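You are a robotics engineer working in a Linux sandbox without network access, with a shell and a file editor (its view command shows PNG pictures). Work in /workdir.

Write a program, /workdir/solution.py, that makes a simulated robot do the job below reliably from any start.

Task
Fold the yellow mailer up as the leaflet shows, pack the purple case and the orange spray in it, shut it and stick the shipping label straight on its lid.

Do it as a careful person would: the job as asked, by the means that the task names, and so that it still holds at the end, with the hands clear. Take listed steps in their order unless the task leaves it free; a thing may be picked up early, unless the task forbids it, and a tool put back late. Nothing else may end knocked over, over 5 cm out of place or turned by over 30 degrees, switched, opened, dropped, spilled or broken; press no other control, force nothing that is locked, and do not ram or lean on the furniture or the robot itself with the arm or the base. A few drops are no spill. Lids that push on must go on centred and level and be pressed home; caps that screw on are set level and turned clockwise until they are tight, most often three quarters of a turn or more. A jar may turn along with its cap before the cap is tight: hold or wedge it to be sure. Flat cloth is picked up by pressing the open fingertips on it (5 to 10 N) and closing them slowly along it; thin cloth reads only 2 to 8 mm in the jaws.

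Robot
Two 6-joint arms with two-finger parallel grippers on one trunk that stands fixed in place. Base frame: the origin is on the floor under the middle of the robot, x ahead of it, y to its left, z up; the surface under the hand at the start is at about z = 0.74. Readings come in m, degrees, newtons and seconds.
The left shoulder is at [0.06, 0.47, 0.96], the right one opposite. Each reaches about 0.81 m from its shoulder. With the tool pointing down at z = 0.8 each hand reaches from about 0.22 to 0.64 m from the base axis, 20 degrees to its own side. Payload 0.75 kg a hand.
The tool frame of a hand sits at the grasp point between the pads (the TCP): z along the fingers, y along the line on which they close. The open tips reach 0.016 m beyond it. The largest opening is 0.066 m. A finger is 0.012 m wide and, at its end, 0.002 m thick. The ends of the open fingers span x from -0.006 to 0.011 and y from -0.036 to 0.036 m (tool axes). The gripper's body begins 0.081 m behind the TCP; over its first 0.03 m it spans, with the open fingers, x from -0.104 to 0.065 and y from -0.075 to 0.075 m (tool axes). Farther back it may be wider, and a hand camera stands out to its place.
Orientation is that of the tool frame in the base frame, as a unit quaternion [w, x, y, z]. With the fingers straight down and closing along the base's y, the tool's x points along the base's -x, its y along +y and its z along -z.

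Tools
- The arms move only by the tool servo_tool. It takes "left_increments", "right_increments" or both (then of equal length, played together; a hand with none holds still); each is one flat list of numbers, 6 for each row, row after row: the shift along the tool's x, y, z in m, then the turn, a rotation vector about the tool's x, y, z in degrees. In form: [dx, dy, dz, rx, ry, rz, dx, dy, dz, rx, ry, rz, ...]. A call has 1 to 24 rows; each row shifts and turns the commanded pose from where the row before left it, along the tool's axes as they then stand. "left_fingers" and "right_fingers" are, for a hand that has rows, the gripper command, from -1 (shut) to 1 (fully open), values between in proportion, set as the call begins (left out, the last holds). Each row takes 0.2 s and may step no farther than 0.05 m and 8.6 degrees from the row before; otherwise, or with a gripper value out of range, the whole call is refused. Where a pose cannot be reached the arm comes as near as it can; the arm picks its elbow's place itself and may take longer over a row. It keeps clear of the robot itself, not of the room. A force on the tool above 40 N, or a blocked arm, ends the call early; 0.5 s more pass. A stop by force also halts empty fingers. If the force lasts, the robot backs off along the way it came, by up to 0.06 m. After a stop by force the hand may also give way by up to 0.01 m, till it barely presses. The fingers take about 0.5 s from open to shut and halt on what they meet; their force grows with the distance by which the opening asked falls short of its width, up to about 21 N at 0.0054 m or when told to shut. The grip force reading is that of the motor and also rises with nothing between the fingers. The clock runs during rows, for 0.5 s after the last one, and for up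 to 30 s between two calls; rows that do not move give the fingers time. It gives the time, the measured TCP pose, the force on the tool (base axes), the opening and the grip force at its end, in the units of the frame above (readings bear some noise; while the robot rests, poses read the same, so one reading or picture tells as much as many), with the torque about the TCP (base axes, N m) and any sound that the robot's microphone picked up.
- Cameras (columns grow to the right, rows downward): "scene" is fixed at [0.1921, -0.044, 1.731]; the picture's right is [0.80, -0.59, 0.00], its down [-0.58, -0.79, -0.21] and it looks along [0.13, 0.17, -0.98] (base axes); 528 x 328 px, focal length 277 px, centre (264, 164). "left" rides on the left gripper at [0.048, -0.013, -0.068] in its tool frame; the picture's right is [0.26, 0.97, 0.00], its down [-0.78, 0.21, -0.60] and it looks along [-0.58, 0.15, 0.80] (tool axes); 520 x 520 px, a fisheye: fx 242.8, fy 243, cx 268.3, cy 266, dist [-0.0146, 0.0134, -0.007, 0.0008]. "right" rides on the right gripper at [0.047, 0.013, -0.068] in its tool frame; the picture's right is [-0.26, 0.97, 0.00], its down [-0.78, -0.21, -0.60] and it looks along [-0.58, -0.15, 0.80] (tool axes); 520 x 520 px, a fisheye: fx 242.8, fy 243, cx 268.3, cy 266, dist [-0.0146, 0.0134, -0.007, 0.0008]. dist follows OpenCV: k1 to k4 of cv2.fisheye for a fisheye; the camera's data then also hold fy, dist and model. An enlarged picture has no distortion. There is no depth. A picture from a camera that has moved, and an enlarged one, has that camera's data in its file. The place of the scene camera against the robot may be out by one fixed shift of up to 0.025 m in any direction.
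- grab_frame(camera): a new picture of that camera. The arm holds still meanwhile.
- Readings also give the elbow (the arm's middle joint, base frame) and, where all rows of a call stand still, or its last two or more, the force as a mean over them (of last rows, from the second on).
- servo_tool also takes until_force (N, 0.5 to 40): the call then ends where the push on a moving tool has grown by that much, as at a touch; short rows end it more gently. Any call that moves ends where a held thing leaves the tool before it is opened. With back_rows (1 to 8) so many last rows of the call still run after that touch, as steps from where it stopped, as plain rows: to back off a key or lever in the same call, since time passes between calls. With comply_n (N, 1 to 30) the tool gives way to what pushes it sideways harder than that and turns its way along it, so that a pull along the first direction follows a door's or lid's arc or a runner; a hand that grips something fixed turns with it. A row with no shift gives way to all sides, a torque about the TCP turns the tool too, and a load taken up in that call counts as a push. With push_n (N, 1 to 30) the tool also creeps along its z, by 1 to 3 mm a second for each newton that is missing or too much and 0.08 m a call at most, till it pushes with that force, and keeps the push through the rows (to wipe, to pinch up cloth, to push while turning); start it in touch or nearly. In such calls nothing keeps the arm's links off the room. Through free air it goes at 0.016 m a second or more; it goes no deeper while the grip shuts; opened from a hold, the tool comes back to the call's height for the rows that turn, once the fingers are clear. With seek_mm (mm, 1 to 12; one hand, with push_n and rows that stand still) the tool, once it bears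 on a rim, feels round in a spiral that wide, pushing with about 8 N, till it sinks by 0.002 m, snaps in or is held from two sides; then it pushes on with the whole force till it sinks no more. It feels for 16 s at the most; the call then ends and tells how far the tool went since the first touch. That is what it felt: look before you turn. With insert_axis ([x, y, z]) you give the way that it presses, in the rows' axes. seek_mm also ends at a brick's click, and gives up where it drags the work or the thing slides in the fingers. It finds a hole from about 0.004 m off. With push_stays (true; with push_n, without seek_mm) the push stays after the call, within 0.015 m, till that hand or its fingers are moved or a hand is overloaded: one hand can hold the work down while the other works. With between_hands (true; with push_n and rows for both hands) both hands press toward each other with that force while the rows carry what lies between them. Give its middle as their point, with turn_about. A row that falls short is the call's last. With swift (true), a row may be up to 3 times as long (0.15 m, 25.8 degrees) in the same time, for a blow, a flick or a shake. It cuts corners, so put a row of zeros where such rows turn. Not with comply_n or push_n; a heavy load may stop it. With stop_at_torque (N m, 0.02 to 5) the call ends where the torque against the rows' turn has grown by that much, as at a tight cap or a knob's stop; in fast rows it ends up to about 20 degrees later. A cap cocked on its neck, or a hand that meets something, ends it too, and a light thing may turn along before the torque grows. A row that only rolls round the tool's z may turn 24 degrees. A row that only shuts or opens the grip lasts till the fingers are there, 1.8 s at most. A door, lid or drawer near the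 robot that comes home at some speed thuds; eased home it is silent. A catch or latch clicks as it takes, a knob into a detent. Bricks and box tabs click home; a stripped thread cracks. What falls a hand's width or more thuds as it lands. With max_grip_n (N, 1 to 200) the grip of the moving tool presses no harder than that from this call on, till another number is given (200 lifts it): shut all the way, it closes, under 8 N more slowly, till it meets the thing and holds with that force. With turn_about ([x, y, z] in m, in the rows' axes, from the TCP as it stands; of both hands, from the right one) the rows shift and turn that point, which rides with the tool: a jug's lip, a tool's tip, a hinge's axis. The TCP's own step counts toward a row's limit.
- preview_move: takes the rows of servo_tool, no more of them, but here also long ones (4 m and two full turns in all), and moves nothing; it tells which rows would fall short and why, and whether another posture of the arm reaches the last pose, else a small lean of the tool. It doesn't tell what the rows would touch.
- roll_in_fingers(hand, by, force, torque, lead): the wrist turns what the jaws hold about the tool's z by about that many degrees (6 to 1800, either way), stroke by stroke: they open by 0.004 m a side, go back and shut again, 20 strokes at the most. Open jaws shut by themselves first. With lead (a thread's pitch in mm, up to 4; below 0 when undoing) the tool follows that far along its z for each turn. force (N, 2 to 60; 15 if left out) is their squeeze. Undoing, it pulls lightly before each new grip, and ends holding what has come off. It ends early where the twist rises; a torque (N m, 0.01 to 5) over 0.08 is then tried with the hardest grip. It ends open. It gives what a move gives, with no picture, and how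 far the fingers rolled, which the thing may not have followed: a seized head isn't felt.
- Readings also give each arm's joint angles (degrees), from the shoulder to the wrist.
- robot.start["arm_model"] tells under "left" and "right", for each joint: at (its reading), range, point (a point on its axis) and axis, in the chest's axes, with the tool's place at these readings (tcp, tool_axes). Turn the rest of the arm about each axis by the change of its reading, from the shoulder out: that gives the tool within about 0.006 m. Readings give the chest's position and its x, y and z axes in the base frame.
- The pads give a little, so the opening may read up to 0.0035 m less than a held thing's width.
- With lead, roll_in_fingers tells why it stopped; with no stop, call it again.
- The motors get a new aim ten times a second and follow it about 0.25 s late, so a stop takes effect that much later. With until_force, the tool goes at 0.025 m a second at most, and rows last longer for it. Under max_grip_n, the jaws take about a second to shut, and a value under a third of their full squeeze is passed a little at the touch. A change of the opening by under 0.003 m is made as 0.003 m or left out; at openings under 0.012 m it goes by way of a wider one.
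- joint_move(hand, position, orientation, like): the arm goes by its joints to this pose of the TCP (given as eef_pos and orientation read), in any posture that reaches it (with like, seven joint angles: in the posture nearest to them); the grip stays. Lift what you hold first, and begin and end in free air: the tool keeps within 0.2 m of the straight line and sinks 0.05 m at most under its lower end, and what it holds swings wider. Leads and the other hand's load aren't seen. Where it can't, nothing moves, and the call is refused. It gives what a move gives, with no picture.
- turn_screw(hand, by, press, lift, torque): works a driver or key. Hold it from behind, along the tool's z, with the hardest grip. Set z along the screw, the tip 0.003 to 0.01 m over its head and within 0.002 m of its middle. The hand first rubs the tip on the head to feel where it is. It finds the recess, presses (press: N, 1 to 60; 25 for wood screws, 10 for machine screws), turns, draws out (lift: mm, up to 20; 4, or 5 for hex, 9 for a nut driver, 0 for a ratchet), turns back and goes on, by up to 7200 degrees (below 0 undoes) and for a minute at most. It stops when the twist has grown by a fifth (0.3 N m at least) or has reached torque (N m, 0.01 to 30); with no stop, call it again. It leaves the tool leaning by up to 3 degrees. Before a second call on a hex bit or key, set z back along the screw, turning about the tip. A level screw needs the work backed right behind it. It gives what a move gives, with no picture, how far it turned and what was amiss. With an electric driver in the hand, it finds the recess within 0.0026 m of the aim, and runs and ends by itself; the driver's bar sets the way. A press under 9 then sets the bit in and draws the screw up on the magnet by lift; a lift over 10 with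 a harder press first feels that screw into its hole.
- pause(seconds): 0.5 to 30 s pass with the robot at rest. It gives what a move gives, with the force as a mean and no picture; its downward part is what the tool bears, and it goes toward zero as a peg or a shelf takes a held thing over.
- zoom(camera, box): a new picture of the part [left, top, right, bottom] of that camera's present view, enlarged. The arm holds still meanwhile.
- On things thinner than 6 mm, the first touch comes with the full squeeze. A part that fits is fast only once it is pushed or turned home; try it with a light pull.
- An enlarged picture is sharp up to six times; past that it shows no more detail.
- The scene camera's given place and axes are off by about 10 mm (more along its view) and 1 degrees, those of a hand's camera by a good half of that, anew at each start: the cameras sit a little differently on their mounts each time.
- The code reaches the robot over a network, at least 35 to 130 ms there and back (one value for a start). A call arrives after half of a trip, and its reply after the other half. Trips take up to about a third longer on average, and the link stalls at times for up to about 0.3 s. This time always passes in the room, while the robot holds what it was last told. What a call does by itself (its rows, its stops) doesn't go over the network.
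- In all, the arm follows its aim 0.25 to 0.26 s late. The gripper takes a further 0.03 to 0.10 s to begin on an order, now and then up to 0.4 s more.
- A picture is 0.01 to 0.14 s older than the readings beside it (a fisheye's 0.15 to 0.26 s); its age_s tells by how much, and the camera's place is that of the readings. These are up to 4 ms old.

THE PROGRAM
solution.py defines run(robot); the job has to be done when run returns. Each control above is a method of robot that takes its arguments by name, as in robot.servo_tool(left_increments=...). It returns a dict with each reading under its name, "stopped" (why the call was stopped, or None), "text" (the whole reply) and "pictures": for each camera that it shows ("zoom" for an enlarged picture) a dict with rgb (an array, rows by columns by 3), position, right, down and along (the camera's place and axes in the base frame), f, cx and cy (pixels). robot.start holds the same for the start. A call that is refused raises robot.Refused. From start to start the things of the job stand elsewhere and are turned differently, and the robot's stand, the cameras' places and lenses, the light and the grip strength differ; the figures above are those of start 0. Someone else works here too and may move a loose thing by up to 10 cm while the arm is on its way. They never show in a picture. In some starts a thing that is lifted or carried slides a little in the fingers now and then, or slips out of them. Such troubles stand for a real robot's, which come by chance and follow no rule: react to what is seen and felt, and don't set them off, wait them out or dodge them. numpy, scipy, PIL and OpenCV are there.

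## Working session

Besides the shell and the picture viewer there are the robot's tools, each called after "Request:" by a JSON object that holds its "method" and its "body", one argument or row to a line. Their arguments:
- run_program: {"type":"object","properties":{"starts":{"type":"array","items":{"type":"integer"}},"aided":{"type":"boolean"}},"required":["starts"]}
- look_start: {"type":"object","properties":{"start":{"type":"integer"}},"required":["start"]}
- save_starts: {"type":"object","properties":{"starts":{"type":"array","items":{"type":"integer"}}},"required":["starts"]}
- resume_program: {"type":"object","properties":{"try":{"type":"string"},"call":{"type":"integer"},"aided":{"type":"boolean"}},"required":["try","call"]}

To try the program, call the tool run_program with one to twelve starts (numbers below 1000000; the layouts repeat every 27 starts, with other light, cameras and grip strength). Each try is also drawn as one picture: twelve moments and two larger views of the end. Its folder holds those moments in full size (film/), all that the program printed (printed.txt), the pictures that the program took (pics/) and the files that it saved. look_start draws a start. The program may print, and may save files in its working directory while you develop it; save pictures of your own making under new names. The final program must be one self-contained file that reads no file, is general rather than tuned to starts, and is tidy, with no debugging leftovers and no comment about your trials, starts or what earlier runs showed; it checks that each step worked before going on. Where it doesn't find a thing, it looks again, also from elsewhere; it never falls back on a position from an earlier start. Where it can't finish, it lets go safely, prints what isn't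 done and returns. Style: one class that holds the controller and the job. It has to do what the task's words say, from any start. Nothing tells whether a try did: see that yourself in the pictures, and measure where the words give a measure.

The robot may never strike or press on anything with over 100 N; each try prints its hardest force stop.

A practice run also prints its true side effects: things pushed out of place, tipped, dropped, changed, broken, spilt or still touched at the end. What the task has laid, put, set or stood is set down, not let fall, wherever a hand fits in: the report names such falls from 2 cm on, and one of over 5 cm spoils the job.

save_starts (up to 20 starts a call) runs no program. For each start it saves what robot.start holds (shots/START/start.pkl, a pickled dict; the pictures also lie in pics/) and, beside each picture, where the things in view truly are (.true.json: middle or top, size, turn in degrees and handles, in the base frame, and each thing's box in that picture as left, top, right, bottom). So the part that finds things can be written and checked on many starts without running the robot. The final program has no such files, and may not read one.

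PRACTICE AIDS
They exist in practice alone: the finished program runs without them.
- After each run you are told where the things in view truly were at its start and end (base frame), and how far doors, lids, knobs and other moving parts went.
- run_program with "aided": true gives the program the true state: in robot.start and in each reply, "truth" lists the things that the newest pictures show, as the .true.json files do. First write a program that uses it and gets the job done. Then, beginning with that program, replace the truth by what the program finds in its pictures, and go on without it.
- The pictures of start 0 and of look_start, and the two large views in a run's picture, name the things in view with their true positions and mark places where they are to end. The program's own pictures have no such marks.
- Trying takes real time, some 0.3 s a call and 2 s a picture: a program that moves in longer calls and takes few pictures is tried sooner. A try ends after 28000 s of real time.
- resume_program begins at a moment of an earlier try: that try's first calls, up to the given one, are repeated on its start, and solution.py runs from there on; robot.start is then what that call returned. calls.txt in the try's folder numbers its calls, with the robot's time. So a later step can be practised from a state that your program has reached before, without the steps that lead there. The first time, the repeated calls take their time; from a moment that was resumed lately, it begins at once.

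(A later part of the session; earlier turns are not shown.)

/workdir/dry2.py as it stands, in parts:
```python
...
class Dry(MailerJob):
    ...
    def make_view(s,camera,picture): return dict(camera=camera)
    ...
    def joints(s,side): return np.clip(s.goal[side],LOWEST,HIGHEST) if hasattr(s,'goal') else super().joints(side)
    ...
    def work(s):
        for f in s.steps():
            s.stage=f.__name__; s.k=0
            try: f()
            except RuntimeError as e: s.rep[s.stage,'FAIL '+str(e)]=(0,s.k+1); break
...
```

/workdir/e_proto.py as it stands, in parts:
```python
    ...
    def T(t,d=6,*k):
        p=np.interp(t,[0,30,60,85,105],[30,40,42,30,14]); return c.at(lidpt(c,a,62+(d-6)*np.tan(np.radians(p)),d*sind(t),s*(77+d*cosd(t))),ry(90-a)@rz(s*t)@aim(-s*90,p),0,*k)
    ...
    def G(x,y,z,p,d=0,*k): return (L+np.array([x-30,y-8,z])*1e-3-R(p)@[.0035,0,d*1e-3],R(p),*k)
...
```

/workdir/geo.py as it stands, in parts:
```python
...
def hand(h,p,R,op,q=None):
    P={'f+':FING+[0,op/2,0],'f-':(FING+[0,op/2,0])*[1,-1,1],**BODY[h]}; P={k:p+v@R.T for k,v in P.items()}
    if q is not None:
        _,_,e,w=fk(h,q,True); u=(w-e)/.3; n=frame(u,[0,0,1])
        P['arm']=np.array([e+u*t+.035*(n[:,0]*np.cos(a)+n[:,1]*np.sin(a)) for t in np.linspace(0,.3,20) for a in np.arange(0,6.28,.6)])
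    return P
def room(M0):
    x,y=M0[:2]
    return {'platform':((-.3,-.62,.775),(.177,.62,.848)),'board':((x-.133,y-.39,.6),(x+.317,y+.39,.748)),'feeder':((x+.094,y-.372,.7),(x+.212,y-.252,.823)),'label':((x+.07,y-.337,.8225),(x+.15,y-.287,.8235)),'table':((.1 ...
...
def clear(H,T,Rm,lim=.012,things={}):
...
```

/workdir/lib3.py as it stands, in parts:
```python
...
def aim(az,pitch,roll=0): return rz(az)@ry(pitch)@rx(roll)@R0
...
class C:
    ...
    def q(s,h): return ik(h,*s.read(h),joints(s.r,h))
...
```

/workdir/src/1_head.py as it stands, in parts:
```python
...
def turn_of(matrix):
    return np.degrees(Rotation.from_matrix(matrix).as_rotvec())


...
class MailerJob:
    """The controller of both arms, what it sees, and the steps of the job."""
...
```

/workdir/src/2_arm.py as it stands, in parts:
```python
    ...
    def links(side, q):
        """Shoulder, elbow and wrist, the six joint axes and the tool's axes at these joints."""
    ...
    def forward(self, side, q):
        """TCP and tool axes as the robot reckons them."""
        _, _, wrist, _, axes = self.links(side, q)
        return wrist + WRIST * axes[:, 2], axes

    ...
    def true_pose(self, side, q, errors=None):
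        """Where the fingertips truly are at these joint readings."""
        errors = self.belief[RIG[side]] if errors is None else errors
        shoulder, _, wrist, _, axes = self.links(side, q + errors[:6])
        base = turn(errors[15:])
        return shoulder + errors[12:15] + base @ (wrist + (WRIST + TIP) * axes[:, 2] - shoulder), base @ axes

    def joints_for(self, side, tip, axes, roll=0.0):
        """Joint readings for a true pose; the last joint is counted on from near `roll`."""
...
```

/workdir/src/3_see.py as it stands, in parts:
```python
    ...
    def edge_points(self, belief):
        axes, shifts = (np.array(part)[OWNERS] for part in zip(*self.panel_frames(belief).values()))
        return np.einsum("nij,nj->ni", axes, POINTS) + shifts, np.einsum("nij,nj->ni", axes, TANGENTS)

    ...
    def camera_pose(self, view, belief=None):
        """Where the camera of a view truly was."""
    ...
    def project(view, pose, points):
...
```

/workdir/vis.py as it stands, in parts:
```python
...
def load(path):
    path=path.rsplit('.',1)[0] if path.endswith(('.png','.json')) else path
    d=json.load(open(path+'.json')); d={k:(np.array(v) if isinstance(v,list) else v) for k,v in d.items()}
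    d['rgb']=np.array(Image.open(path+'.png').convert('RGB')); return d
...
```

```bash
cd /workdir && cat src/5_pack.py
```

```text
    # ------------------------------------------------------------------ packing

    def blob(self, mask, grid, least):
        """Positions of the largest patch of a plan view's mask, if it has so many square millimetres."""
        mask = cv2.morphologyEx(mask.astype(np.uint8), cv2.MORPH_OPEN, np.ones((5, 5), np.uint8))
        count, labels, stats, _ = cv2.connectedComponentsWithStats(mask)
        if count < 2 or stats[1:, cv2.CC_STAT_AREA].max() < least:
            return None
        return grid[labels == 1 + stats[1:, cv2.CC_STAT_AREA].argmax()][:, :2]

    @staticmethod
    def rectangle(patch):
        """Middle, direction of the long side, length and width of a patch."""
        middle, size, angle = cv2.minAreaRect(patch.astype(np.float32))
        return np.array(middle), wrap(angle + 90 * (size[0] < size[1]), 180), max(size), min(size)

    def find_case(self, view, near, reach, base):
        grid, pixels = self.plan_view(view, near, base + 13, reach)
        hue, saturation, value = (self.sample(channel, pixels) for channel in view["hsv"])
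        patch = self.blob((hue > 245) & (hue < 315) & (saturation > .15) & (value > 60), grid, 4000)
        if patch is not None:
            middle, direction, length, width = self.rectangle(patch)
            if 100 < length < 135 and 48 < width < 80:
                return middle, direction

    def find_spray(self, view, near, reach, base):
        """The spray's middle and the direction of its cap: the grey body lies next to the orange."""
        grid, pixels = self.plan_view(view, near, base + 17, reach)
        hue, saturation, value = (self.sample(channel, pixels) for channel in view["hsv"])
        cap = self.blob((hue > 8) & (hue < 33) & (saturation > .3) & (value > 110), grid, 300)
        if cap is None or len(cap) > 1800:
            return None
        directions, pose = np.arange(0, 360, 3), self.camera_pose(view)

        def colours(across):
            strip = np.array([(-behind, across, 0) for behind in range(28, 76, 4)])
            spots = np.array([strip @ rz(d).T for d in directions]) + [*cap.mean(0), base + 17]
            return np.stack([self.sample(view["rgb"][..., k].astype(float), self.project(view, pose, spots), 1)
                             for k in range(3)], -1)

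        score = 0
        for across in (-1, 1):
            body, beside = colours(10 * across), colours(27 * across)
            grey = (np.ptp(body, axis=-1) < .25 * body.max(-1)) & (body.max(-1) > 80)
            score += np.sqrt((grey * np.minimum(np.linalg.norm(body - beside, axis=-1), 60)).mean(1))
        score = sum(np.roll(score, k) for k in range(-3, 4))
        direction = directions[score.argmax()]
        return cap.mean(0) - 32 * np.array([cos(direction), sin(direction)]), direction

    def find_item(self, finder):
        """Look for an item from above the left of the mat, then from elsewhere."""
        for camera, spot, heading in ((LEFT, (40, 260, 190), 0), (SCENE, None, 0), (LEFT, (120, 330, 190), -20),
                                      (LEFT, (-60, 330, 190), 0), (LEFT, (-20, 110, 220), -90), (LEFT, (-20, -40, 220), -70)):
            near = self.at(spot or (60, 200, 0), LEVEL)[0]
            if camera == LEFT:
                self.travel(LEFT, self.at(spot, aim(heading, 85)), opening=66)
            view = self.photograph(camera, near + [[x, y, 0] for x in (-250, 250) for y in (-280, 280)])
            found = finder(view, near, 280, MAT)
            if found:
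                return found
        raise RuntimeError("an item is nowhere to be seen")

    def above(self, middle, direction, height):
        """Left fingers straight down at a point, closing across a direction."""
        reach = bearing(middle[1] - 470, middle[0] - 60)
        axes = upright(reach + wrap(direction - reach, 180))
        return np.array([*middle, MAT + height]) - 3.5 * axes[:, 0], axes

    def pick(self, finder, width, depth):
        """Take an item, looking again from close above it; gives whether it is in the fingers."""
        middle, direction = self.find_item(finder)
        self.travel(LEFT, self.above(middle, direction, 150), opening=66)
        for _ in range(4):
            self.move(LEFT, self.above(middle, direction, 75), free=True)
            found = finder(self.photograph(LEFT), middle, 170, MAT)
            if not found:
                return False
            settled = np.linalg.norm(found[0] - middle) < 8 and abs(wrap(found[1] - direction, 180)) < 10
            middle, direction = found
            if settled:
                break
            self.travel(LEFT, self.above(middle, direction, 110))
        self.move(LEFT, self.above(middle, direction, depth + 32), free=True)
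        self.move(LEFT, self.above(middle, direction, depth), step=10, free=True)
        self.grip(LEFT, 0)
        self.grip(LEFT, 0)
        if abs(self.opening(LEFT) - width) > 5:
            self.grip(LEFT, 66)
        self.move(LEFT, self.above(middle, direction, 130), step=20, free=True)
        return abs(self.opening(LEFT) - width) < 5

    def pack(self, finder, width, depth, base):
        """Set an item down in the middle of the mailer, on what lies `base` high there."""
        def over(height, y=0):
            return self.at((-2, y, height), upright(-90))

        for _ in range(4):
            if not self.pick(finder, width, depth):
                continue
            self.travel(LEFT, over(150, 190))
            self.move(LEFT, over(120), over(base + depth + 12), step=20, free=True)
            if abs(self.opening(LEFT) - width) < 5:
                self.move(LEFT, over(base + depth - 1), step=4)
            self.grip(LEFT, min(66, width + 14))
            self.move(LEFT, over(130), step=15, free=True)
            self.grip(LEFT, 66)
            found = finder(self.photograph(LEFT), self.place, 110, MAT + base)
            if found and (abs(self.in_mailer([*found[0], MAT])[:2]) < (35, 40)).all():
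                return
        raise RuntimeError("an item did not get into the mailer")

    def pack_case(self):
        self.pack(self.find_case, 55, 6, 3)

    def pack_spray(self):
        self.pack(self.find_spray, 34, 11, 25)

    # ------------------------------------------------------------------ the lid

    def hold(self, side, dip=45):
        """Press two fingertips on the top of a side wall."""
        def spot(y, z):
            return self.at((-22, side * y, z), aim(-side * 90, dip), edge=7)

        self.travel(side, spot(150, 140), opening=56)
        self.move(side, spot(85, 80), free=True)
        self.move(side, spot(85, 66), spot(91, 47), step=4)

    def unhold(self, side):
        self.move(side, *[self.at((-22, side * y, z), aim(-side * 90, 45), edge=7) for y, z in ((86, 70), (95, 90), (190, 150))])

    @staticmethod
    def on_lid(angle, up, inward, y):
        """A point so far along the lid and inward of it, the lid being raised by an angle in all."""
        return np.array([59 + up * cos(angle) - inward * sin(angle), y, 64.5 + up * sin(angle) + inward * cos(angle)])

    def lid_angle(self):
        return self.fold("back") + self.fold("lid")

    def fold_tuck(self):
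        """Bend the tuck flap half way: its spring will keep the lid shut."""
        self.park(LEFT)
        self.look({"lid": self.fold("lid"), "tuck": 0})
        self.hold(RIGHT)
        lid = self.lid_angle()

        def pinch(angle, y=53):
            return self.at(self.on_lid(lid, 115 + 42 * cos(angle), 42 * sin(angle), y), ry(-lid - angle) @ aim(-90, 0, 90))

        self.travel(LEFT, pinch(0, 170), opening=44)
        self.move(LEFT, pinch(0), free=True)
        self.grip(LEFT, 0)
        self.move(LEFT, *map(pinch, np.linspace(10, 112, 11)))
        self.move(LEFT, *map(pinch, np.linspace(102, 58, 5)))
        self.grip(LEFT, 40)
        self.move(LEFT, pinch(58, 170))
        self.park(LEFT)
        self.look({"lid": lid - 90, "tuck": 53})

    def fold_wing(self, side):
        """Twist a wing in the slot of the jaws, then squeeze it against the lid to set its crease."""
        wing = (side, "wing")

        def slot(angle, out=6):
            dip = np.interp(angle, [0, 30, 60, 85, 105], [30, 40, 42, 30, 14])
            point = self.on_lid(lid, 62 + (out - 6) * np.tan(np.radians(dip)), out * sin(angle), side * (77 + out * cos(angle)))
            return self.at(point, ry(90 - lid) @ rz(side * angle) @ aim(-side * 90, dip))

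        def fork(inward, y):
            return self.at(self.on_lid(lid, 68, inward, side * y), ry(90 - lid) @ aim(-side * 90, np.interp(y, [60, 110], [20, 30])))

        lid = self.lid_angle()
        self.travel(side, slot(0, 80), opening=40)
        self.move(side, slot(0), free=True)
        self.grip(side, 6)
        self.move(side, *map(slot, np.linspace(10, 105, 11)))
        self.wait(6)
        self.move(side, *map(slot, np.linspace(96, 60, 5)))
        self.grip(side, 24)
        self.move(side, slot(60, 70))
        self.travel(side, fork(50, 150), opening=44)
        self.look({"lid": lid - 90, wing: 56})
        lid = self.lid_angle()
        self.move(side, fork(10, 145), fork(10, 108), free=True)
        self.move(side, fork(12, 92), fork(14, 78), fork(14, 64), step=5)
        self.grip(side, 36)
        self.move(side, fork(14, 23), step=6)
        self.grip(side, 22)
        self.wait(8)
        self.grip(side, 66)
        self.move(side, fork(30, 23), step=5)
        self.move(side, fork(30, 110), fork(30, 170))
        self.park(side)
        self.unhold(-side)
        self.look({"lid": lid - 90, wing: 95, "tuck": self.fold("tuck")})

    def fold_left_wing(self):
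        self.fold_wing(LEFT)

    def fold_right_wing(self):
        self.hold(LEFT)
        self.fold_wing(RIGHT)

    def shut_lid(self):
        """Close the lid with one fingertip while the other bends the tuck flap in behind the front wall."""
        first, tuck, opening = self.lid_angle(), self.fold("tuck"), 46

        def fork(lid, bend, y=-42):
            """The pose, and where on the lid the upper fingertip is."""
            dip = np.interp(lid, [70, 140], [3, 40])
            fingers = ry(np.interp(lid, [70, 140], [70, -3])) @ [0, cos(dip), -sin(dip)]
            down, up, gaps = np.interp(bend, [55, 100], [25, 29]), 90, np.full(2, 1.5)
            normals = np.array([[sin(a), 0, -cos(a)] for a in (lid, lid + bend)])
            for _ in range(20):
                upper = self.on_lid(lid, up, -gaps[0], 0)
                lower = self.on_lid(lid, 115 + down * cos(bend) + gaps[1] * sin(bend), down * sin(bend) - gaps[1] * cos(bend), 0)
                span = upper - lower
                span[1] = -(span @ fingers) / fingers[1]
                up -= opening - np.linalg.norm(span)
                axes = along(fingers, -span)
                gaps = 1.5 + 5 * abs(normals @ axes[:, 0])
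            return self.at((upper + lower) / 2 + [0, y, 0], axes), up, y + span[1] / 2

        def swing(lids, bends):
            self.move(RIGHT, *[fork(lid, bend)[0] for lid, bend in zip(lids, bends)], step=12, free=True)

        _, up, y = fork(162, 112)

        def top(lid, width, rise=0):
            return self.at(self.on_lid(lid, up, -1.5, y) + [0, 0, rise], aim(90, 45), -width / 2, 8.5)

        self.hold(LEFT, 35)
        self.travel(RIGHT, fork(first - 14, tuck, -130)[0], opening=opening)
        swing([first - 14], [tuck])
        lids = np.linspace(first - 8, 100, 7)
        swing(lids, np.interp(lids, [first, 100], [tuck, 88]))
        lids = np.linspace(105, 135, 7)
        swing(lids, np.interp(lids, [100, 130], [88, 118]))
        swing([139, 143, 147, 151], [118] * 4)
        self.move(RIGHT, fork(154, 118)[0], fork(158, 116)[0], fork(162, 112)[0], step=12)
        self.unhold(LEFT)
        self.move(RIGHT, top(164, opening), step=6)
        self.move(RIGHT, top(165, 64), opening=64, step=6)
        self.move(RIGHT, top(170, 64), top(175, 64), top(180, 64), top(180, 64, -6), step=5)
        self.wait(3)
        self.move(RIGHT, top(180, 64, 100), step=12)
        self.park(RIGHT)
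        self.look({"lid": 90, "tuck": 90})
        if self.lid_angle() < 175:
            raise RuntimeError("the lid is not shut")

    # ------------------------------------------------------------------ the label

    def find_label(self, view, near, reach, height):
        """Middle and direction of a white patch of the label's size with no white around it."""
        grid, pixels = self.plan_view(view, near, height, reach)
        _, saturation, value = (self.sample(channel, pixels, 1) for channel in view["hsv"])
        white = cv2.morphologyEx(((saturation < .2) & (value > 125)).astype(np.uint8), cv2.MORPH_CLOSE, np.ones((7, 7), np.uint8))
        white = cv2.morphologyEx(white, cv2.MORPH_OPEN, np.ones((3, 3), np.uint8))
        count, labels = cv2.connectedComponents(white)
        for number in range(1, count):
            patch = grid[labels == number][:, :2]
            if len(patch) > 2300:
                middle, direction, length, width = self.rectangle(patch)
                if 70 < length < 92 and 42 < width < 60:
                    return middle, direction

    def stick_label(self):
        """Peel the label by its free end, lay it on the bare half of the lid and press it on."""
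        at, tacker = self.at, aim(-90, 60)
        for spot in ((0, -280, 190), (-40, -360, 200), (60, -200, 200)):
            pose = at(spot, aim(20, 80))
            self.travel(RIGHT, pose, opening=66)
            found = self.find_label(self.photograph(RIGHT), pose[0], 200, FEEDER)
            if found:
                break
        else:
            raise RuntimeError("the label was not found")
        middle, direction = found

        def jaws(dip):
            return along(aim(65, dip)[:, 2], [0, 0, 1])

        def corner(x, z, dip=12, short=0):
            axes = rz(direction) @ jaws(dip)
            return [*middle, FEEDER] + rz(direction) @ [x - 30, -8, z] - axes @ [3.5, 0, short], axes

        def laid(z, short=0):
            return at([-30, -28, 66 + z] - short * jaws(20)[:, 2], jaws(20))

        self.travel(RIGHT, corner(0, 70, 25, 30), opening=30)
        self.move(RIGHT, corner(0, 0, 12, 45), free=True)
        self.move(RIGHT, corner(0, 0), step=12, free=True)
        self.grip(RIGHT, 0)
        self.move(RIGHT, corner(3, 12), corner(10, 35), corner(20, 70), step=5)
        self.travel(LEFT, at((10, 110, 170), tacker), opening=30)
        self.move(RIGHT, laid(75), laid(30), free=True)
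        self.move(RIGHT, laid(8), step=4, free=True)
        self.move(LEFT, at((15, 10, 110), tacker), at((15, -12, 76), tacker, edge=8), free=True)
        self.move(LEFT, at((15, -12, 58), tacker, edge=8), step=4)
        self.grip(RIGHT, 10)
        self.move(RIGHT, laid(10, 40), step=4)
        self.move(RIGHT, laid(30, 100), laid(90, 130))
        self.move(LEFT, at((15, -12, 80), tacker, edge=8))
        presser = upright(-90, 0, -10)
        for x, y in ((22, -3), (22, -20), (22, -37), (-22, -37), (-22, -20), (-22, -3)):
            self.move(LEFT, at((x, y, 76), presser), opening=22)
            self.move(LEFT, at((x, y, 58), presser), at((x, y, 58), presser), at((x, y, 76), presser), step=6)
        self.move(LEFT, at((-10, 60, 150), presser), opening=66, free=True)
        found = self.find_label(self.photograph(LEFT), self.place, 90, MAT + 65)
        self.park(LEFT)
        if not found or abs(wrap(found[1] - self.place[2], 180)) > 6:
            raise RuntimeError("the label is not straight on the lid")

    # ------------------------------------------------------------------ the job

    def steps(self):
        return [self.calibrate, self.slide_out, self.crease_front, self.crease_back, self.square_up,
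                self.raise_front, self.raise_back, self.lean_lid, self.fold_left_ears, self.crease_left_side,
                self.close_left_side, self.fold_right_ears, self.close_right_side, self.pack_case, self.pack_spray,
                self.fold_tuck, self.fold_left_wing, self.fold_right_wing, self.shut_lid, self.stick_label]

    def work(self):
        steps = self.steps()
        for number, step in enumerate(steps):
            try:
                step()
            except (RuntimeError, self.robot.Refused) as trouble:
                print(f"Stopped: {trouble}. Not done:", ", ".join(s.__name__.replace("_", " ") for s in steps[number:]))
                return
        print("The mailer is folded, packed, shut and labelled.")


def run(robot):
    MailerJob(robot).work()
```

```bash
cd /workdir && cat dev.py dry2.py && cat geo.py
```

```text
# ======== dev harness (not part of the final program)
import pickle, os, time, re
np.set_printoptions(precision=1,suppress=True,linewidth=200)
SHORT={'front':'F','back':'B','lid':'lid','tuck':'tuck'}; TRUE={'front wall':'front','back wall':'back','lid':'lid','tuck flap':'tuck'}
for _s in HANDS:
    for _k,_v,_t in(('front ear','fe','front ear'),('back ear','be','back ear'),('wing','w','lid wing'),('outer','o','outer wall'),('top','t','wall top'),('inner','i','inner wall')):
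        SHORT[_s,_k]=NAME[_s][0].upper()+_v; TRUE[NAME[_s]+' '+_t]=(_s,_k)
class Dev(MailerJob):
    def __init__(s,robot):
        super().__init__(robot); s.n=0; s.log=[]; s.things={t['name']:t for t in robot.start.get('truth',[])}; s.off=None; s.live={}; s.out=open('dev.txt','w'); s.stage=''
    def say(s,*a): print(*a,file=s.out,flush=True)
    def call(s,control,**kw):
        r=super().call(control,**kw); s.n+=1; s.live={t['name']:t for t in r.get('truth',[])}; s.things.update(s.live)
        if control in('grab_frame','zoom'): s.seen={**getattr(s,'seen',{}),**s.live}
        else: s.seen={}
        s.log.append(dict(n=s.n,stage=s.stage,control=control,r={k:v for k,v in r.items() if k!='pictures'},goal=dict(s.goal),command=dict(s.command)))
        if r.get('stopped') or 'out of reach' in r['text']: s.say(s.n,'STOP',r['stopped'],*[l for l in r['text'].split('\n') if 'out of reach' in l])
        return r
    def truth(s,T):
        return {TRUE[n[14:]]:t['now'] for n,t in T.items() if n[14:] in TRUE}
    def tplace(s):
        t=s.things.get('yellow mailer')
        return None if t is None else np.array([*np.array(t['centre'][:2])*1e3,wrap(t['yaw']+90,180)])
    def play(s,tracks,openings,free):
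        super().play(tracks,openings,free); o=f'{s.n} {s.stage}'
        for h in tracks:
            o+=f' {NAME[h][0]}{s.in_mailer(s.pose(h)[0]).round().astype(int)} e{(s.pose(h)[0]-s.aimed(h)[0]).round().astype(int)}{"f" if free else ""} F{np.round(s.reading[NAME[h]+"_ft_force"]).astype(int)} op{s.opening(h):.0f}'
        A=s.truth(s.live); old=getattr(s,'shown',{}); ch={k:v for k,v in A.items() if abs(v-old.get(k,0))>1.5}; s.shown={**old,**ch}
        if s.off is not None: o+=f' M{s.tplace()+s.off-s.place}'+(f' tilt{s.things["yellow mailer"]["tilt"]}' if s.things["yellow mailer"]["tilt"] else '')
        s.say(re.sub(r'\[ +','[',re.sub(' +',' ',o)),*[f'{SHORT[k]}={v:.0f}' for k,v in ch.items()],*[l for l in s.heard.split('\n') if 'heard' in l])
    def photograph(s,camera,points=None):
        v=super().photograph(camera,points); s.log[-1]['view']={k:x for k,x in v.items() if k not in('hsv','yellow','green')}; s.log[-1]['belief']=s.belief.copy(); return v
    def update(s,loose,still=False):
        s.log and s.log[-1].update(prior=(s.belief.copy(),s.doubt.copy(),dict(loose),still,len(s.views)))
        t=time.process_time(); ok=super().update(loose,still); A=s.truth(getattr(s,'seen',{})); P=s.tplace()
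        s.log and s.log[-1].update(post=s.belief.copy(),true=(P,A))
        if still and P is not None: s.off=s.place-P
        s.say(s.n,'LOOK',s.stage,f'{s.agreement(s.belief):.2f}' if ok else 'FAIL',f'{time.process_time()-t:.1f}s',s.place,*(['err',s.place-P-(0 if still else s.off)] if P is not None else []),
              *[f'{SHORT[k]}={s.fold(k):.0f}'+(f'/{A[k]:.0f}' if k in A else '') for k in CREASES if k in loose or abs(s.fold(k)-A.get(k,s.fold(k)))>4])
        return ok
    def steps(s):
        steps=super().steps(); names=[f.__name__ for f in steps]; R=globals().get('RESUME'); first=0
        if R:
            d=pickle.load(open(f'/workdir/runs/{R[0]}/snap_{R[1]}.pkl','rb')); s.__dict__.update(d); first=names.index(R[1])
        last=names.index(globals().get('LAST') or names[-1])
        def wrapped(f):
            def g():
                s.stage=f.__name__; pickle.dump({k:v for k,v in s.__dict__.items() if k not in('robot','log','out')},open(f'snap_{s.stage}.pkl','wb')); s.say('==',s.stage,'from call',s.n)
                try: f()
                except RuntimeError as e: s.say('TROUBLE',s.n,e); raise
            g.__name__=f.__name__; return g
        return [wrapped(f) for f in steps[first:last+1]]
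def run(robot):
    j=Dev(robot)
    try: j.work()
    finally: pickle.dump(j.log,open('log.pkl','wb'))
"dry run of the job over layouts with a perfect robot: reach, joint ranges, clearances to the room. dry2.py [starts] [-v stage]"
import sys,glob,json,pickle,numpy as np,geo
exec(''.join(open(f).read() for f in sorted(glob.glob('/workdir/src/[0-9]_*.py'))))
class Dry(MailerJob):
    def __init__(s,n,check=True):
        st=pickle.load(open(f'/workdir/shots/{n}/start.pkl','rb')); s.T={t['name']:t for f in glob.glob(f'/workdir/shots/{n}/pics/*.true.json') for t in json.load(open(f))['things']}
        super().__init__(type('R',(),dict(start=st,Refused=KeyError))); s.M0=np.array(s.T['yellow mailer']['centre'][:2]); s.room=geo.room(s.M0); s.op={1:66,-1:66}; s.rep={}; s.check=check; s.ends=[]; s.overview=None
        s.items={k:s.T[k] for k in('purple case','orange spray')}; s.k=0
    def make_view(s,camera,picture): return dict(camera=camera)
    def photograph(s,camera,points=None): return dict(camera=camera)
    def search(s,reach): s.belief[:3]=[*s.M0*1e3,0]; return s.belief
    def update(s,loose,still=False): return True
    def find_mat_end(s,v): return s.M0[0]*1e3+317
    def find_case(s,v,near,reach,base): t=s.T['purple case']; return (s.place[:2],90) if base>MAT else (np.array(t['centre'][:2])*1e3,t['yaw']+90)
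    def find_spray(s,v,near,reach,base): t=s.T['orange spray']; return (s.place[:2],90) if base>MAT else (np.array(t['centre'][:2])*1e3,t['yaw']+90)
    def find_label(s,v,near,reach,h): return (s.M0*1e3+[110,-312],0) if h==FEEDER else (s.place[:2],0)
    def joints(s,side): return np.clip(s.goal[side],LOWEST,HIGHEST) if hasattr(s,'goal') else super().joints(side)
    def opening(s,side): return {'pack_case':55,'pack_spray':34}.get(s.stage,10)
    def wait(s,t): pass
    def lead(s,side,q): return 0*q
    def learn_trail(s,*a): pass
    def note(s,k,v):
        if v<s.rep.get((s.stage,k),(1e9,))[0]: s.rep[s.stage,k]=(v,s.k)
    def send(s,queue,openings):
        s.op.update(openings); s.heard='click'; s.k+=1
        for i,cmd in enumerate(queue):
            for h,q in cmd.items():
                n=NAME[h][0]; d=abs(q-s.command[h]).max(); w=s.links(h,q); r=606-np.linalg.norm(w[2]-w[0])
                if d>20: s.note(n+'.jump',-d)
                if r<14: s.note(n+'.reach',r)
                for j,m in((1,HIGHEST[1]-q[1]+2),(2,156-q[2]),(3,175-abs(q[3])),(4,q[4]-8),(4,124-q[4])):
                    if m<8: s.note(f'{n}.q{j+1}',m)
            s.command.update(cmd)
            if s.check and(i%2==0 or i==len(queue)-1):
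                H={}
                for h in HANDS: p,R=s.true_pose(h,s.command[h]); H[NAME[h]]=geo.hand(NAME[h],p*1e-3,R,s.op[h]*1e-3,s.command[h])
                for (h,part,ob),v in geo.clear(H,{},s.room,.008,s.items).items():
                    if not(part[0]=='f' and ob in('board','table','label')): s.note(f"{h}.{part.rstrip('+-')}/{ob.rstrip('01234567+-')}",v*1e3)
        for h in queue[-1]:
            if abs(s.goal[h][5])>175: s.note(NAME[h][0]+'.clamp',170-abs(s.goal[h][5]))
            s.ends.append((s.stage,h,s.command[h]))
        if s.stage==VERB: print(s.k,{NAME[h][0]:np.round(s.goal[h]).astype(int).tolist() for h in queue[-1]})
    def pick(s,f,w,d): s.items.pop('purple case' if w>50 else 'orange spray',0); return super().pick(f,w,d)
    def work(s):
        for f in s.steps():
            s.stage=f.__name__; s.k=0
            try: f()
            except RuntimeError as e: s.rep[s.stage,'FAIL '+str(e)]=(0,s.k+1); break
VERB=sys.argv[sys.argv.index('-v')+1] if '-v' in sys.argv else ''
if __name__=='__main__':
    R={}
    for n in [int(a) for a in sys.argv[1:] if a.isdigit()] or range(27):
        j=Dry(n); j.work()
        for k,v in j.rep.items(): R.setdefault(k,[]).append((v[0],n,v[1]))
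    order=[f.__name__ for f in j.steps()]
    for st in order:
        o=[f"{k[1]}={min(v)[0]:.0f}@{min(v)[2]}["+','.join(str(x[1]) for x in sorted(v)[:4])+('+' if len(v)>4 else '')+']' for k,v in R.items() if k[0]==st]
        if o: print(st,*o)
"offline geometry: articulated blank, grippers, room; clearances and drawing (dev only)"
import numpy as np, cv2
from kin import *
def mir(P,sx,sy): return [(x*sx,y*sy) for x,y in P]
def sym(P): return P+[(x,-y) for x,y in P[::-1]]
EAR=[(62.1,85),(119.9,85),(118.1,115.2),(103.8,140),(66,140),(62.1,135.6)]
WING=[(124.8,77),(125.9,85.9),(129.8,94.6),(136.4,103.7),(146.7,113.7),(160.9,124),(173,131.1),(211.3,131.2),(230.6,77)]
# name: parent, pivot, axis, polygon
PAN={'floor':(None,(0,0),(0,0),sym([(-59,88),(59,88)])),
 'F':('floor',(-59,0),(0,1),sym([(-111.4,.1),(-112.8,5.2),(-116.7,9.2),(-122.1,10.8),(-122.2,85.3),(-59,85.3)])),
 'B':('floor',(59,0),(0,-1),sym([(59,85.3),(122,85.3)])),
 'lid':('B',(122,0),(0,-1),sym([(122,77.8),(237,77.8)])),
 'tuck':('lid',(237,0),(0,-1),sym([(237,72.7),(271.9,72.7),(280.3,71),(287.5,66.2),(292.2,59.1),(293.9,50.7)]))}
for n,s in(('L',1),('R',-1)):
    PAN[n+'fe']=('F',(0,85*s),(s,0),mir(EAR,-1,s)); PAN[n+'be']=('B',(0,85*s),(s,0),mir(EAR,1,s)); PAN[n+'w']=('lid',(0,77*s),(s,0),mir(WING,1,s))
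    PAN[n+'o']=('floor',(0,88*s),(s,0),mir([(-60.7,88),(60.7,88),(60.7,151),(-60.7,151)],1,s))
    PAN[n+'t']=(n+'o',(0,151*s),(s,0),mir([(-56.4,151),(56.4,151),(56.4,158),(-56.4,158)],1,s))
    PAN[n+'i']=(n+'t',(0,158*s),(s,0),mir([(-56.4,158),(56.4,158),(53.4,219.3),(43.5,219.3),(40.5,222.2),(21.5,222.2),(18.5,219.3),(-18.5,219.3),(-21.5,222.2),(-40.5,222.2),(-43.5,219.3),(-53.4,219.3)],1,s))
NAMES={'front wall':'F','back wall':'B','lid':'lid','tuck flap':'tuck'}
for n,s in(('L','left '),('R','right ')): NAMES.update({s+'front ear':n+'fe',s+'back ear':n+'be',s+'lid wing':n+'w',s+'outer wall':n+'o',s+'wall top':n+'t',s+'inner wall':n+'i'})
def frames(M,yaw,A):
    "flat coordinates (m, z=0 mid card) -> world"
    R=rz(yaw); t=np.array([M[0],M[1],.7495+A.get('lift',0)*1e-3])
    for k,ax,pv in(('pitch',(0,-1,0),(-.059,0,0)),('rollL',(-1,0,0),(0,.088,0)),('rollR',(1,0,0),(0,-.088,0))):
        Q=rot(np.array(ax)*A.get(k,0)); t=t+R@(pv-Q@pv); R=R@Q
    T={'floor':(R,t)}
    for n,(par,pv,ax,_) in PAN.items():
        if par:
            R,t=T[par]; Q=rot(np.array([*ax,0])*A.get(n,0)); p=np.array([*pv,0])*1e-3; T[n]=(R@Q,t+R@(p-Q@p))
    return T
def polysdf(P,G):
    P=np.array(P,float)*1e-3; a=P[None]; b=np.roll(P,-1,0)[None]; g=G[:,None,:2]; e=b-a
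    t=np.clip(((g-a)*e).sum(-1)/(e*e).sum(-1),0,1); d=np.linalg.norm(g-a-e*t[...,None],axis=-1).min(1)
    cr=((a[...,1]>g[...,1])!=(b[...,1]>g[...,1]))&(g[...,0]<a[...,0]+(g[...,1]-a[...,1])*e[...,0]/np.where(e[...,1]==0,1e-9,e[...,1]))
    d=np.where(cr.sum(1)%2,-d,d); z=abs(G[:,2])-.0015
    return np.minimum(np.maximum(d,z),0)+np.hypot(np.maximum(d,0),np.maximum(z,0))
def boxsdf(lo,hi,G):
    d=np.maximum(np.array(lo)-G,G-np.array(hi)); return np.minimum(d.max(1),0)+np.linalg.norm(np.maximum(d,0),axis=1)
SEC=[(0,-2,9,0,2),(-8,-5,10.5,0,4.5),(-50,-20.5,18,4.4,23),(-68,-27,27,6,25),(-90,-27,27,7,26)]
def ring(x0,x1,y0,y1,z,st):
    nx,ny=int((x1-x0)/st)+2,int((y1-y0)/st)+2
    return [(x,y,z) for x in np.linspace(x0,x1,nx) for y in(y0,y1)]+[(x,y,z) for y in np.linspace(y0,y1,ny) for x in(x0,x1)]
S_=np.array(SEC[::-1],float)
FING=np.array([p for z in[*np.arange(0,-90,-2.)] for p in ring(*[np.interp(z,S_[:,0],S_[:,k]) for k in(1,2,3,4)],z,4 if z>-20 else 9)])*1e-3
def blocks(h): 
    c=-13 if h=='left' else 13
    return {'rail':((-19,-76,-117),(19,76,-88)),'cam':((36,c-14,-112),(65,c+14,-84)),'mount':((-116,-24,-158),(-40,24,-108)),'body':((-40,-38,-150),(38,38,-100)),'wrist':((-33,-33,-250),(33,33,-150))}
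def surf(lo,hi,st=8):
    g=np.stack(np.meshgrid(*[np.linspace(a,b,int((b-a)/st)+2) for a,b in zip(lo,hi)],indexing='ij'),-1).reshape(-1,3)
    return g[((g==lo)|(g==hi)).any(1)]*1e-3
BODY={h:{k:surf(*v) for k,v in blocks(h).items()} for h in SH}
def hand(h,p,R,op,q=None):
    P={'f+':FING+[0,op/2,0],'f-':(FING+[0,op/2,0])*[1,-1,1],**BODY[h]}; P={k:p+v@R.T for k,v in P.items()}
    if q is not None:
        _,_,e,w=fk(h,q,True); u=(w-e)/.3; n=frame(u,[0,0,1])
        P['arm']=np.array([e+u*t+.035*(n[:,0]*np.cos(a)+n[:,1]*np.sin(a)) for t in np.linspace(0,.3,20) for a in np.arange(0,6.28,.6)])
    return P
def room(M0):
    x,y=M0[:2]
    return {'platform':((-.3,-.62,.775),(.177,.62,.848)),'board':((x-.133,y-.39,.6),(x+.317,y+.39,.748)),'feeder':((x+.094,y-.372,.7),(x+.212,y-.252,.823)),'label':((x+.07,y-.337,.8225),(x+.15,y-.287,.8235)),'table':((.1,-.6,.6),(1,.7,.74)),**{f'leaflet{i}':((x+.35+i*.015,y-.2,.7),(x+.6,y+.22,.745+i*.013)) for i in range(0,8)}}
from scipy.spatial import cKDTree
def clear(H,T,Rm,lim=.012,things={}):
    "H: hand -> parts; returns {(hand,part,obstacle):distance} for all below lim"
    out={}
    for h,P in H.items():
        for k,G in P.items():
            lo,hi=G.min(0)-lim,G.max(0)+lim
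            for n,b in Rm.items():
                if (lo<b[1]).all() and (hi>b[0]).all(): out[h[0],k,n]=boxsdf(*b,G).min()
            for n in('purple case','orange spray'):
                if n in things: t=things[n]; sz=np.array(t['size'])/2; out[h[0],k,n[7:]]=boxsdf(-sz,sz,(G-t['centre'])@rz(t['yaw'])).min()
            for n,(R,t) in T.items():
                L=(G-t)@R; poly=np.array(PAN[n][3])*1e-3; m=(abs(L[:,2])<lim+.002)&(L[:,:2]>poly.min(0)-lim).all(1)&(L[:,:2]<poly.max(0)+lim).all(1)
                if m.any(): out[h[0],k,n]=polysdf(PAN[n][3],L[m]).min()
    if len(H)==2:
        for k,G in H['left'].items():
            for j,Q in H['right'].items():
                if (G.min(0)-.03<Q.max(0)).all() and (G.max(0)+.03>Q.min(0)).all(): out['l',k,'r '+j]=cKDTree(Q).query(G[::2],distance_upper_bound=.03)[0].min()-.012
    return {k:v for k,v in out.items() if v<lim}
def draw(H,T,Rm,c,views=((180,89.9),(0,0),(90,0),(40,30)),size=380,span=.6):
    ims=[]
    for az,el in views:
        W=rz(az)@ry(el); d,r,u=W[:,0],-W[:,1],W[:,2]
        if el>80: r,u=np.array([0,-1,0]),np.array([1,0,0])
        im=np.full((size,size,3),255,np.uint8); px=lambda G:np.round(np.c_[(G-c)@r,-(G-c)@u]*size/span+size/2).astype(np.int32); it=[]
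        for n,(lo,hi) in Rm.items():
            G=np.array([[x,y,z] for x in(lo[0],hi[0]) for y in(lo[1],hi[1]) for z in(max(lo[2],.74),hi[2])]); cv2.polylines(im,[cv2.convexHull(px(G))],True,(90,160,90))
        for n,(R,t) in T.items():
            G=np.c_[np.array(PAN[n][3])*1e-3,np.zeros(len(PAN[n][3]))]@R.T+t; it.append((G.mean(0)@d,px(G),(235,190,50) if R[:,2]@d<0 else (200,140,30)))
        for h,P in H.items():
            for k,G in P.items(): it.append((G.mean(0)@d,cv2.convexHull(px(G)),(120,130,200) if h=='left' else (200,120,120)))
        for _,P,col in sorted(it,key=lambda a:-a[0]):
            o=im.copy(); cv2.fillPoly(o,[P],col); im=cv2.addWeighted(o,.7,im,.3,0); cv2.polylines(im,[P],True,(40,40,40))
        ims.append(im)
    return np.hstack(ims)
```

```bash
cd /workdir && cat > tmp/survey.py <<'EOF'
import sys; sys.path.insert(0,'/workdir')
import dry2, geo, numpy as np, pickle
from dry2 import *
rng=np.random.default_rng(0)
j=Dry(0,False); j.work(); ends=[(h,q) for st,h,q in j.ends if st!='calibrate']
st=pickle.load(open('/workdir/shots/0/start.pkl','rb')); base=MailerJob(type('R',(),dict(start=st)))
V={h:MailerJob.make_view(base,h,st['pictures'][NAME[h]]) for h in HANDS}
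def mount(h):
    p,R=base.forward(h,V[h]['joints']); return R.T@(V[h]['told'][0]-p),R.T@V[h]['told'][1]
def view(h,q):
    p,R=base.forward(h,q); m=mount(h); return dict(V[h],joints=q,told=(p+R@m[0],R@m[1]))
N=len(SPREAD)
def jac(f):
    b=np.zeros(N); p,R=f(b); J=np.zeros((6,N))
    for i in range(19,55):
        b=np.zeros(N); b[i]=.01; p2,R2=f(b); J[:,i]=np.r_[p2-p,turn_of(R2@R.T)]*100
    J[0,0]=J[1,1]=-1; J[:3,2]=-np.radians(1)*np.cross([0,0,1],p-[320,110,0]); J[5,2]=-1
    return J
W=sum((lambda J:J[:3].T@J[:3])(jac(lambda b:base.true_pose(h,q,b[RIG[h]]))) for h,q in ends[::2])/len(ends[::2])
lay=[(x,y) for x in(250,350) for y in(76,176)]
cands={}
for h in HANDS:
    C=[]
    while len(C)<260:
        tip=np.round([rng.uniform(270,540),110+h*rng.uniform(-20,260),rng.uniform(110,210)],-1); a=np.round([rng.uniform(-180,180),rng.uniform(25,85),rng.uniform(-100,100)],-1)
        if h==RIGHT and tip[1]>110: continue
        try: q=base.joints_for(h,tip+[0,0,MAT],aim(*a))
        except RuntimeError: continue
        w=base.links(h,q)
        if q[2]>148 or not 22<q[4]<112 or abs(q[3])>150 or abs(q[5])>160 or np.linalg.norm(w[2]-w[0])>585 or q[1]>58: continue
        v=view(h,q); ok=True
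        for x,y in lay:
            b=np.zeros(N); b[:2]=x,y; P=base.edge_points(b)[0][::20]; px=base.project(v,v['told'],P); d=(P-v['told'][0])@v['told'][1]
            if (((px>10)&(px<510)).all(1)&(d[:,2]>0)).mean()<.72: ok=False
        if not ok: continue
        H={NAME[h]:geo.hand(NAME[h],(tip+[0,0,MAT])*1e-3,aim(*a),.066,q)}
        if any(geo.clear(H,{},geo.room(np.array(l)*1e-3),.045) for l in lay): continue
        if min(G[:,2].min() for G in H[NAME[h]].values())<.835: continue
        J=jac(lambda b:base.camera_pose(v,b))/np.array([.7]*3+[.15]*3)[:,None]
        C.append((tip,a,q,J.T@J))
    cands[h]=C
P0=np.diag(1/SPREAD**2.)
def cost(S): return np.sqrt(np.trace(W@np.linalg.inv(P0+sum(cands[h][i][3] for h,i in S))))
for K in(5,6,8):
    S=[(h,i) for h in HANDS for i in range(K)]
    for it in range(3):
        for k,(h,_) in enumerate(S):
            S[k]=min(((h,i) for i in range(260) if (h,i) not in S[:k]+S[k+1:]),key=lambda c:cost(S[:k]+[c]+S[k+1:]))
    print(K,cost(S))
    if K==8:
      import itertools
      for h in HANDS:
        L=[cands[h][i] for g,i in S if g==h]; q0=base.joints(h); qe=base.joints_for(h,np.array([300,110+h*200,938.]),aim(-h*85,65))
        best=min(itertools.permutations(range(K)),key=lambda p:(abs(np.diff([q0]+[L[i][2] for i in p]+[qe],axis=0))*[2,2,2,1,1,.5]).max(1).sum())
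        print(NAME[h],[tuple(int(x) for x in(*L[i][0],*L[i][1])) for i in best])
        for i in best: print('   ',np.round(L[i][2]))
EOF
time python3 tmp/survey.py; python3 - <<'EOF'
import pickle,numpy as np
for n in (1,5,9,13,21,22):
    s=pickle.load(open(f'/workdir/shots/{n}/start.pkl','rb')); print(n,s['left_eef_pos'],s['right_eef_pos'],s['left_orientation'])
EOF
```

```text
5 0.8950216272561419
6 0.8227247704820279
8 0.7021847045085025
left [(420, 140, 170, 90, 70, -70), (430, 280, 140, -140, 30, -70), (270, 210, 200, -30, 50, 30), (280, 150, 130, -10, 50, 20), (440, 130, 130, 80, 80, -30), (460, 350, 200, -90, 30, 80), (450, 240, 150, -50, 30, 100), (290, 270, 190, -120, 30, -100)]
    [-48.  41.  54.  13. 100. 152.]
    [ -8.  44.  73. -42. 107.  67.]
    [-65. -21. 140.  42.  33. -35.]
    [-74.   6. 128.  58.  43. -88.]
    [ -45.   40.   62.    8.   84. -157.]
    [  10.   19.  104.  -60.   81. -156.]
    [ -18.    9.  135. -122.   33. -115.]
    [ -7.   9. 124. -53.  85.  37.]
right [(320, 10, 200, -10, 80, 0), (280, 10, 210, 10, 50, -90), (350, -20, 190, 150, 80, -60), (450, -100, 170, 130, 30, 0), (330, -20, 210, 150, 40, 90), (540, -20, 140, 60, 40, -90), (320, -10, 130, 70, 30, 10), (310, -130, 210, 90, 30, 80)]
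    [ 65.  39.  50. -10.  89.  75.]
    [ 80.  24.  83. -42.  64.  -4.]
    [  53.   40.   50.   10.   91. -157.]
    [  24.   50.   55.   57.   96. -111.]
    [ 42.  45.  51.  48. 100. -17.]
    [  38.   38.   78.   48.   23. -150.]
    [  55.   20.  122.  148.   24. -148.]
    [ 31.   1. 129.  83.  48. -39.]
1 [0.3931, 0.3911, 1.0184] [0.2896, -0.0101, 1.0336] [-0.004, 0.0, 1.0, 0.001]
5 [0.35, 0.4254, 1.009] [0.3534, -0.0085, 0.9564] [-0.004, 0.001, 1.0, 0.001]
9 [0.3261, 0.2615, 1.0868] [0.3534, -0.0074, 0.9567] [-0.004, 0.001, 1.0, 0.003]
13 [0.4342, 0.3805, 1.0031] [0.3533, 0.0144, 0.9563] [-0.004, 0.0, 1.0, 0.002]
21 [0.3224, 0.479, 1.0257] [0.2868, 0.0383, 0.9576] [-0.004, -0.002, 1.0, 0.001]
22 [0.3299, 0.2573, 1.0581] [0.2856, -0.0515, 1.0179] [-0.004, 0.0, 1.0, 0.004]
real	0m25.142s
user	0m24.981s
sys	0m0.191s
```

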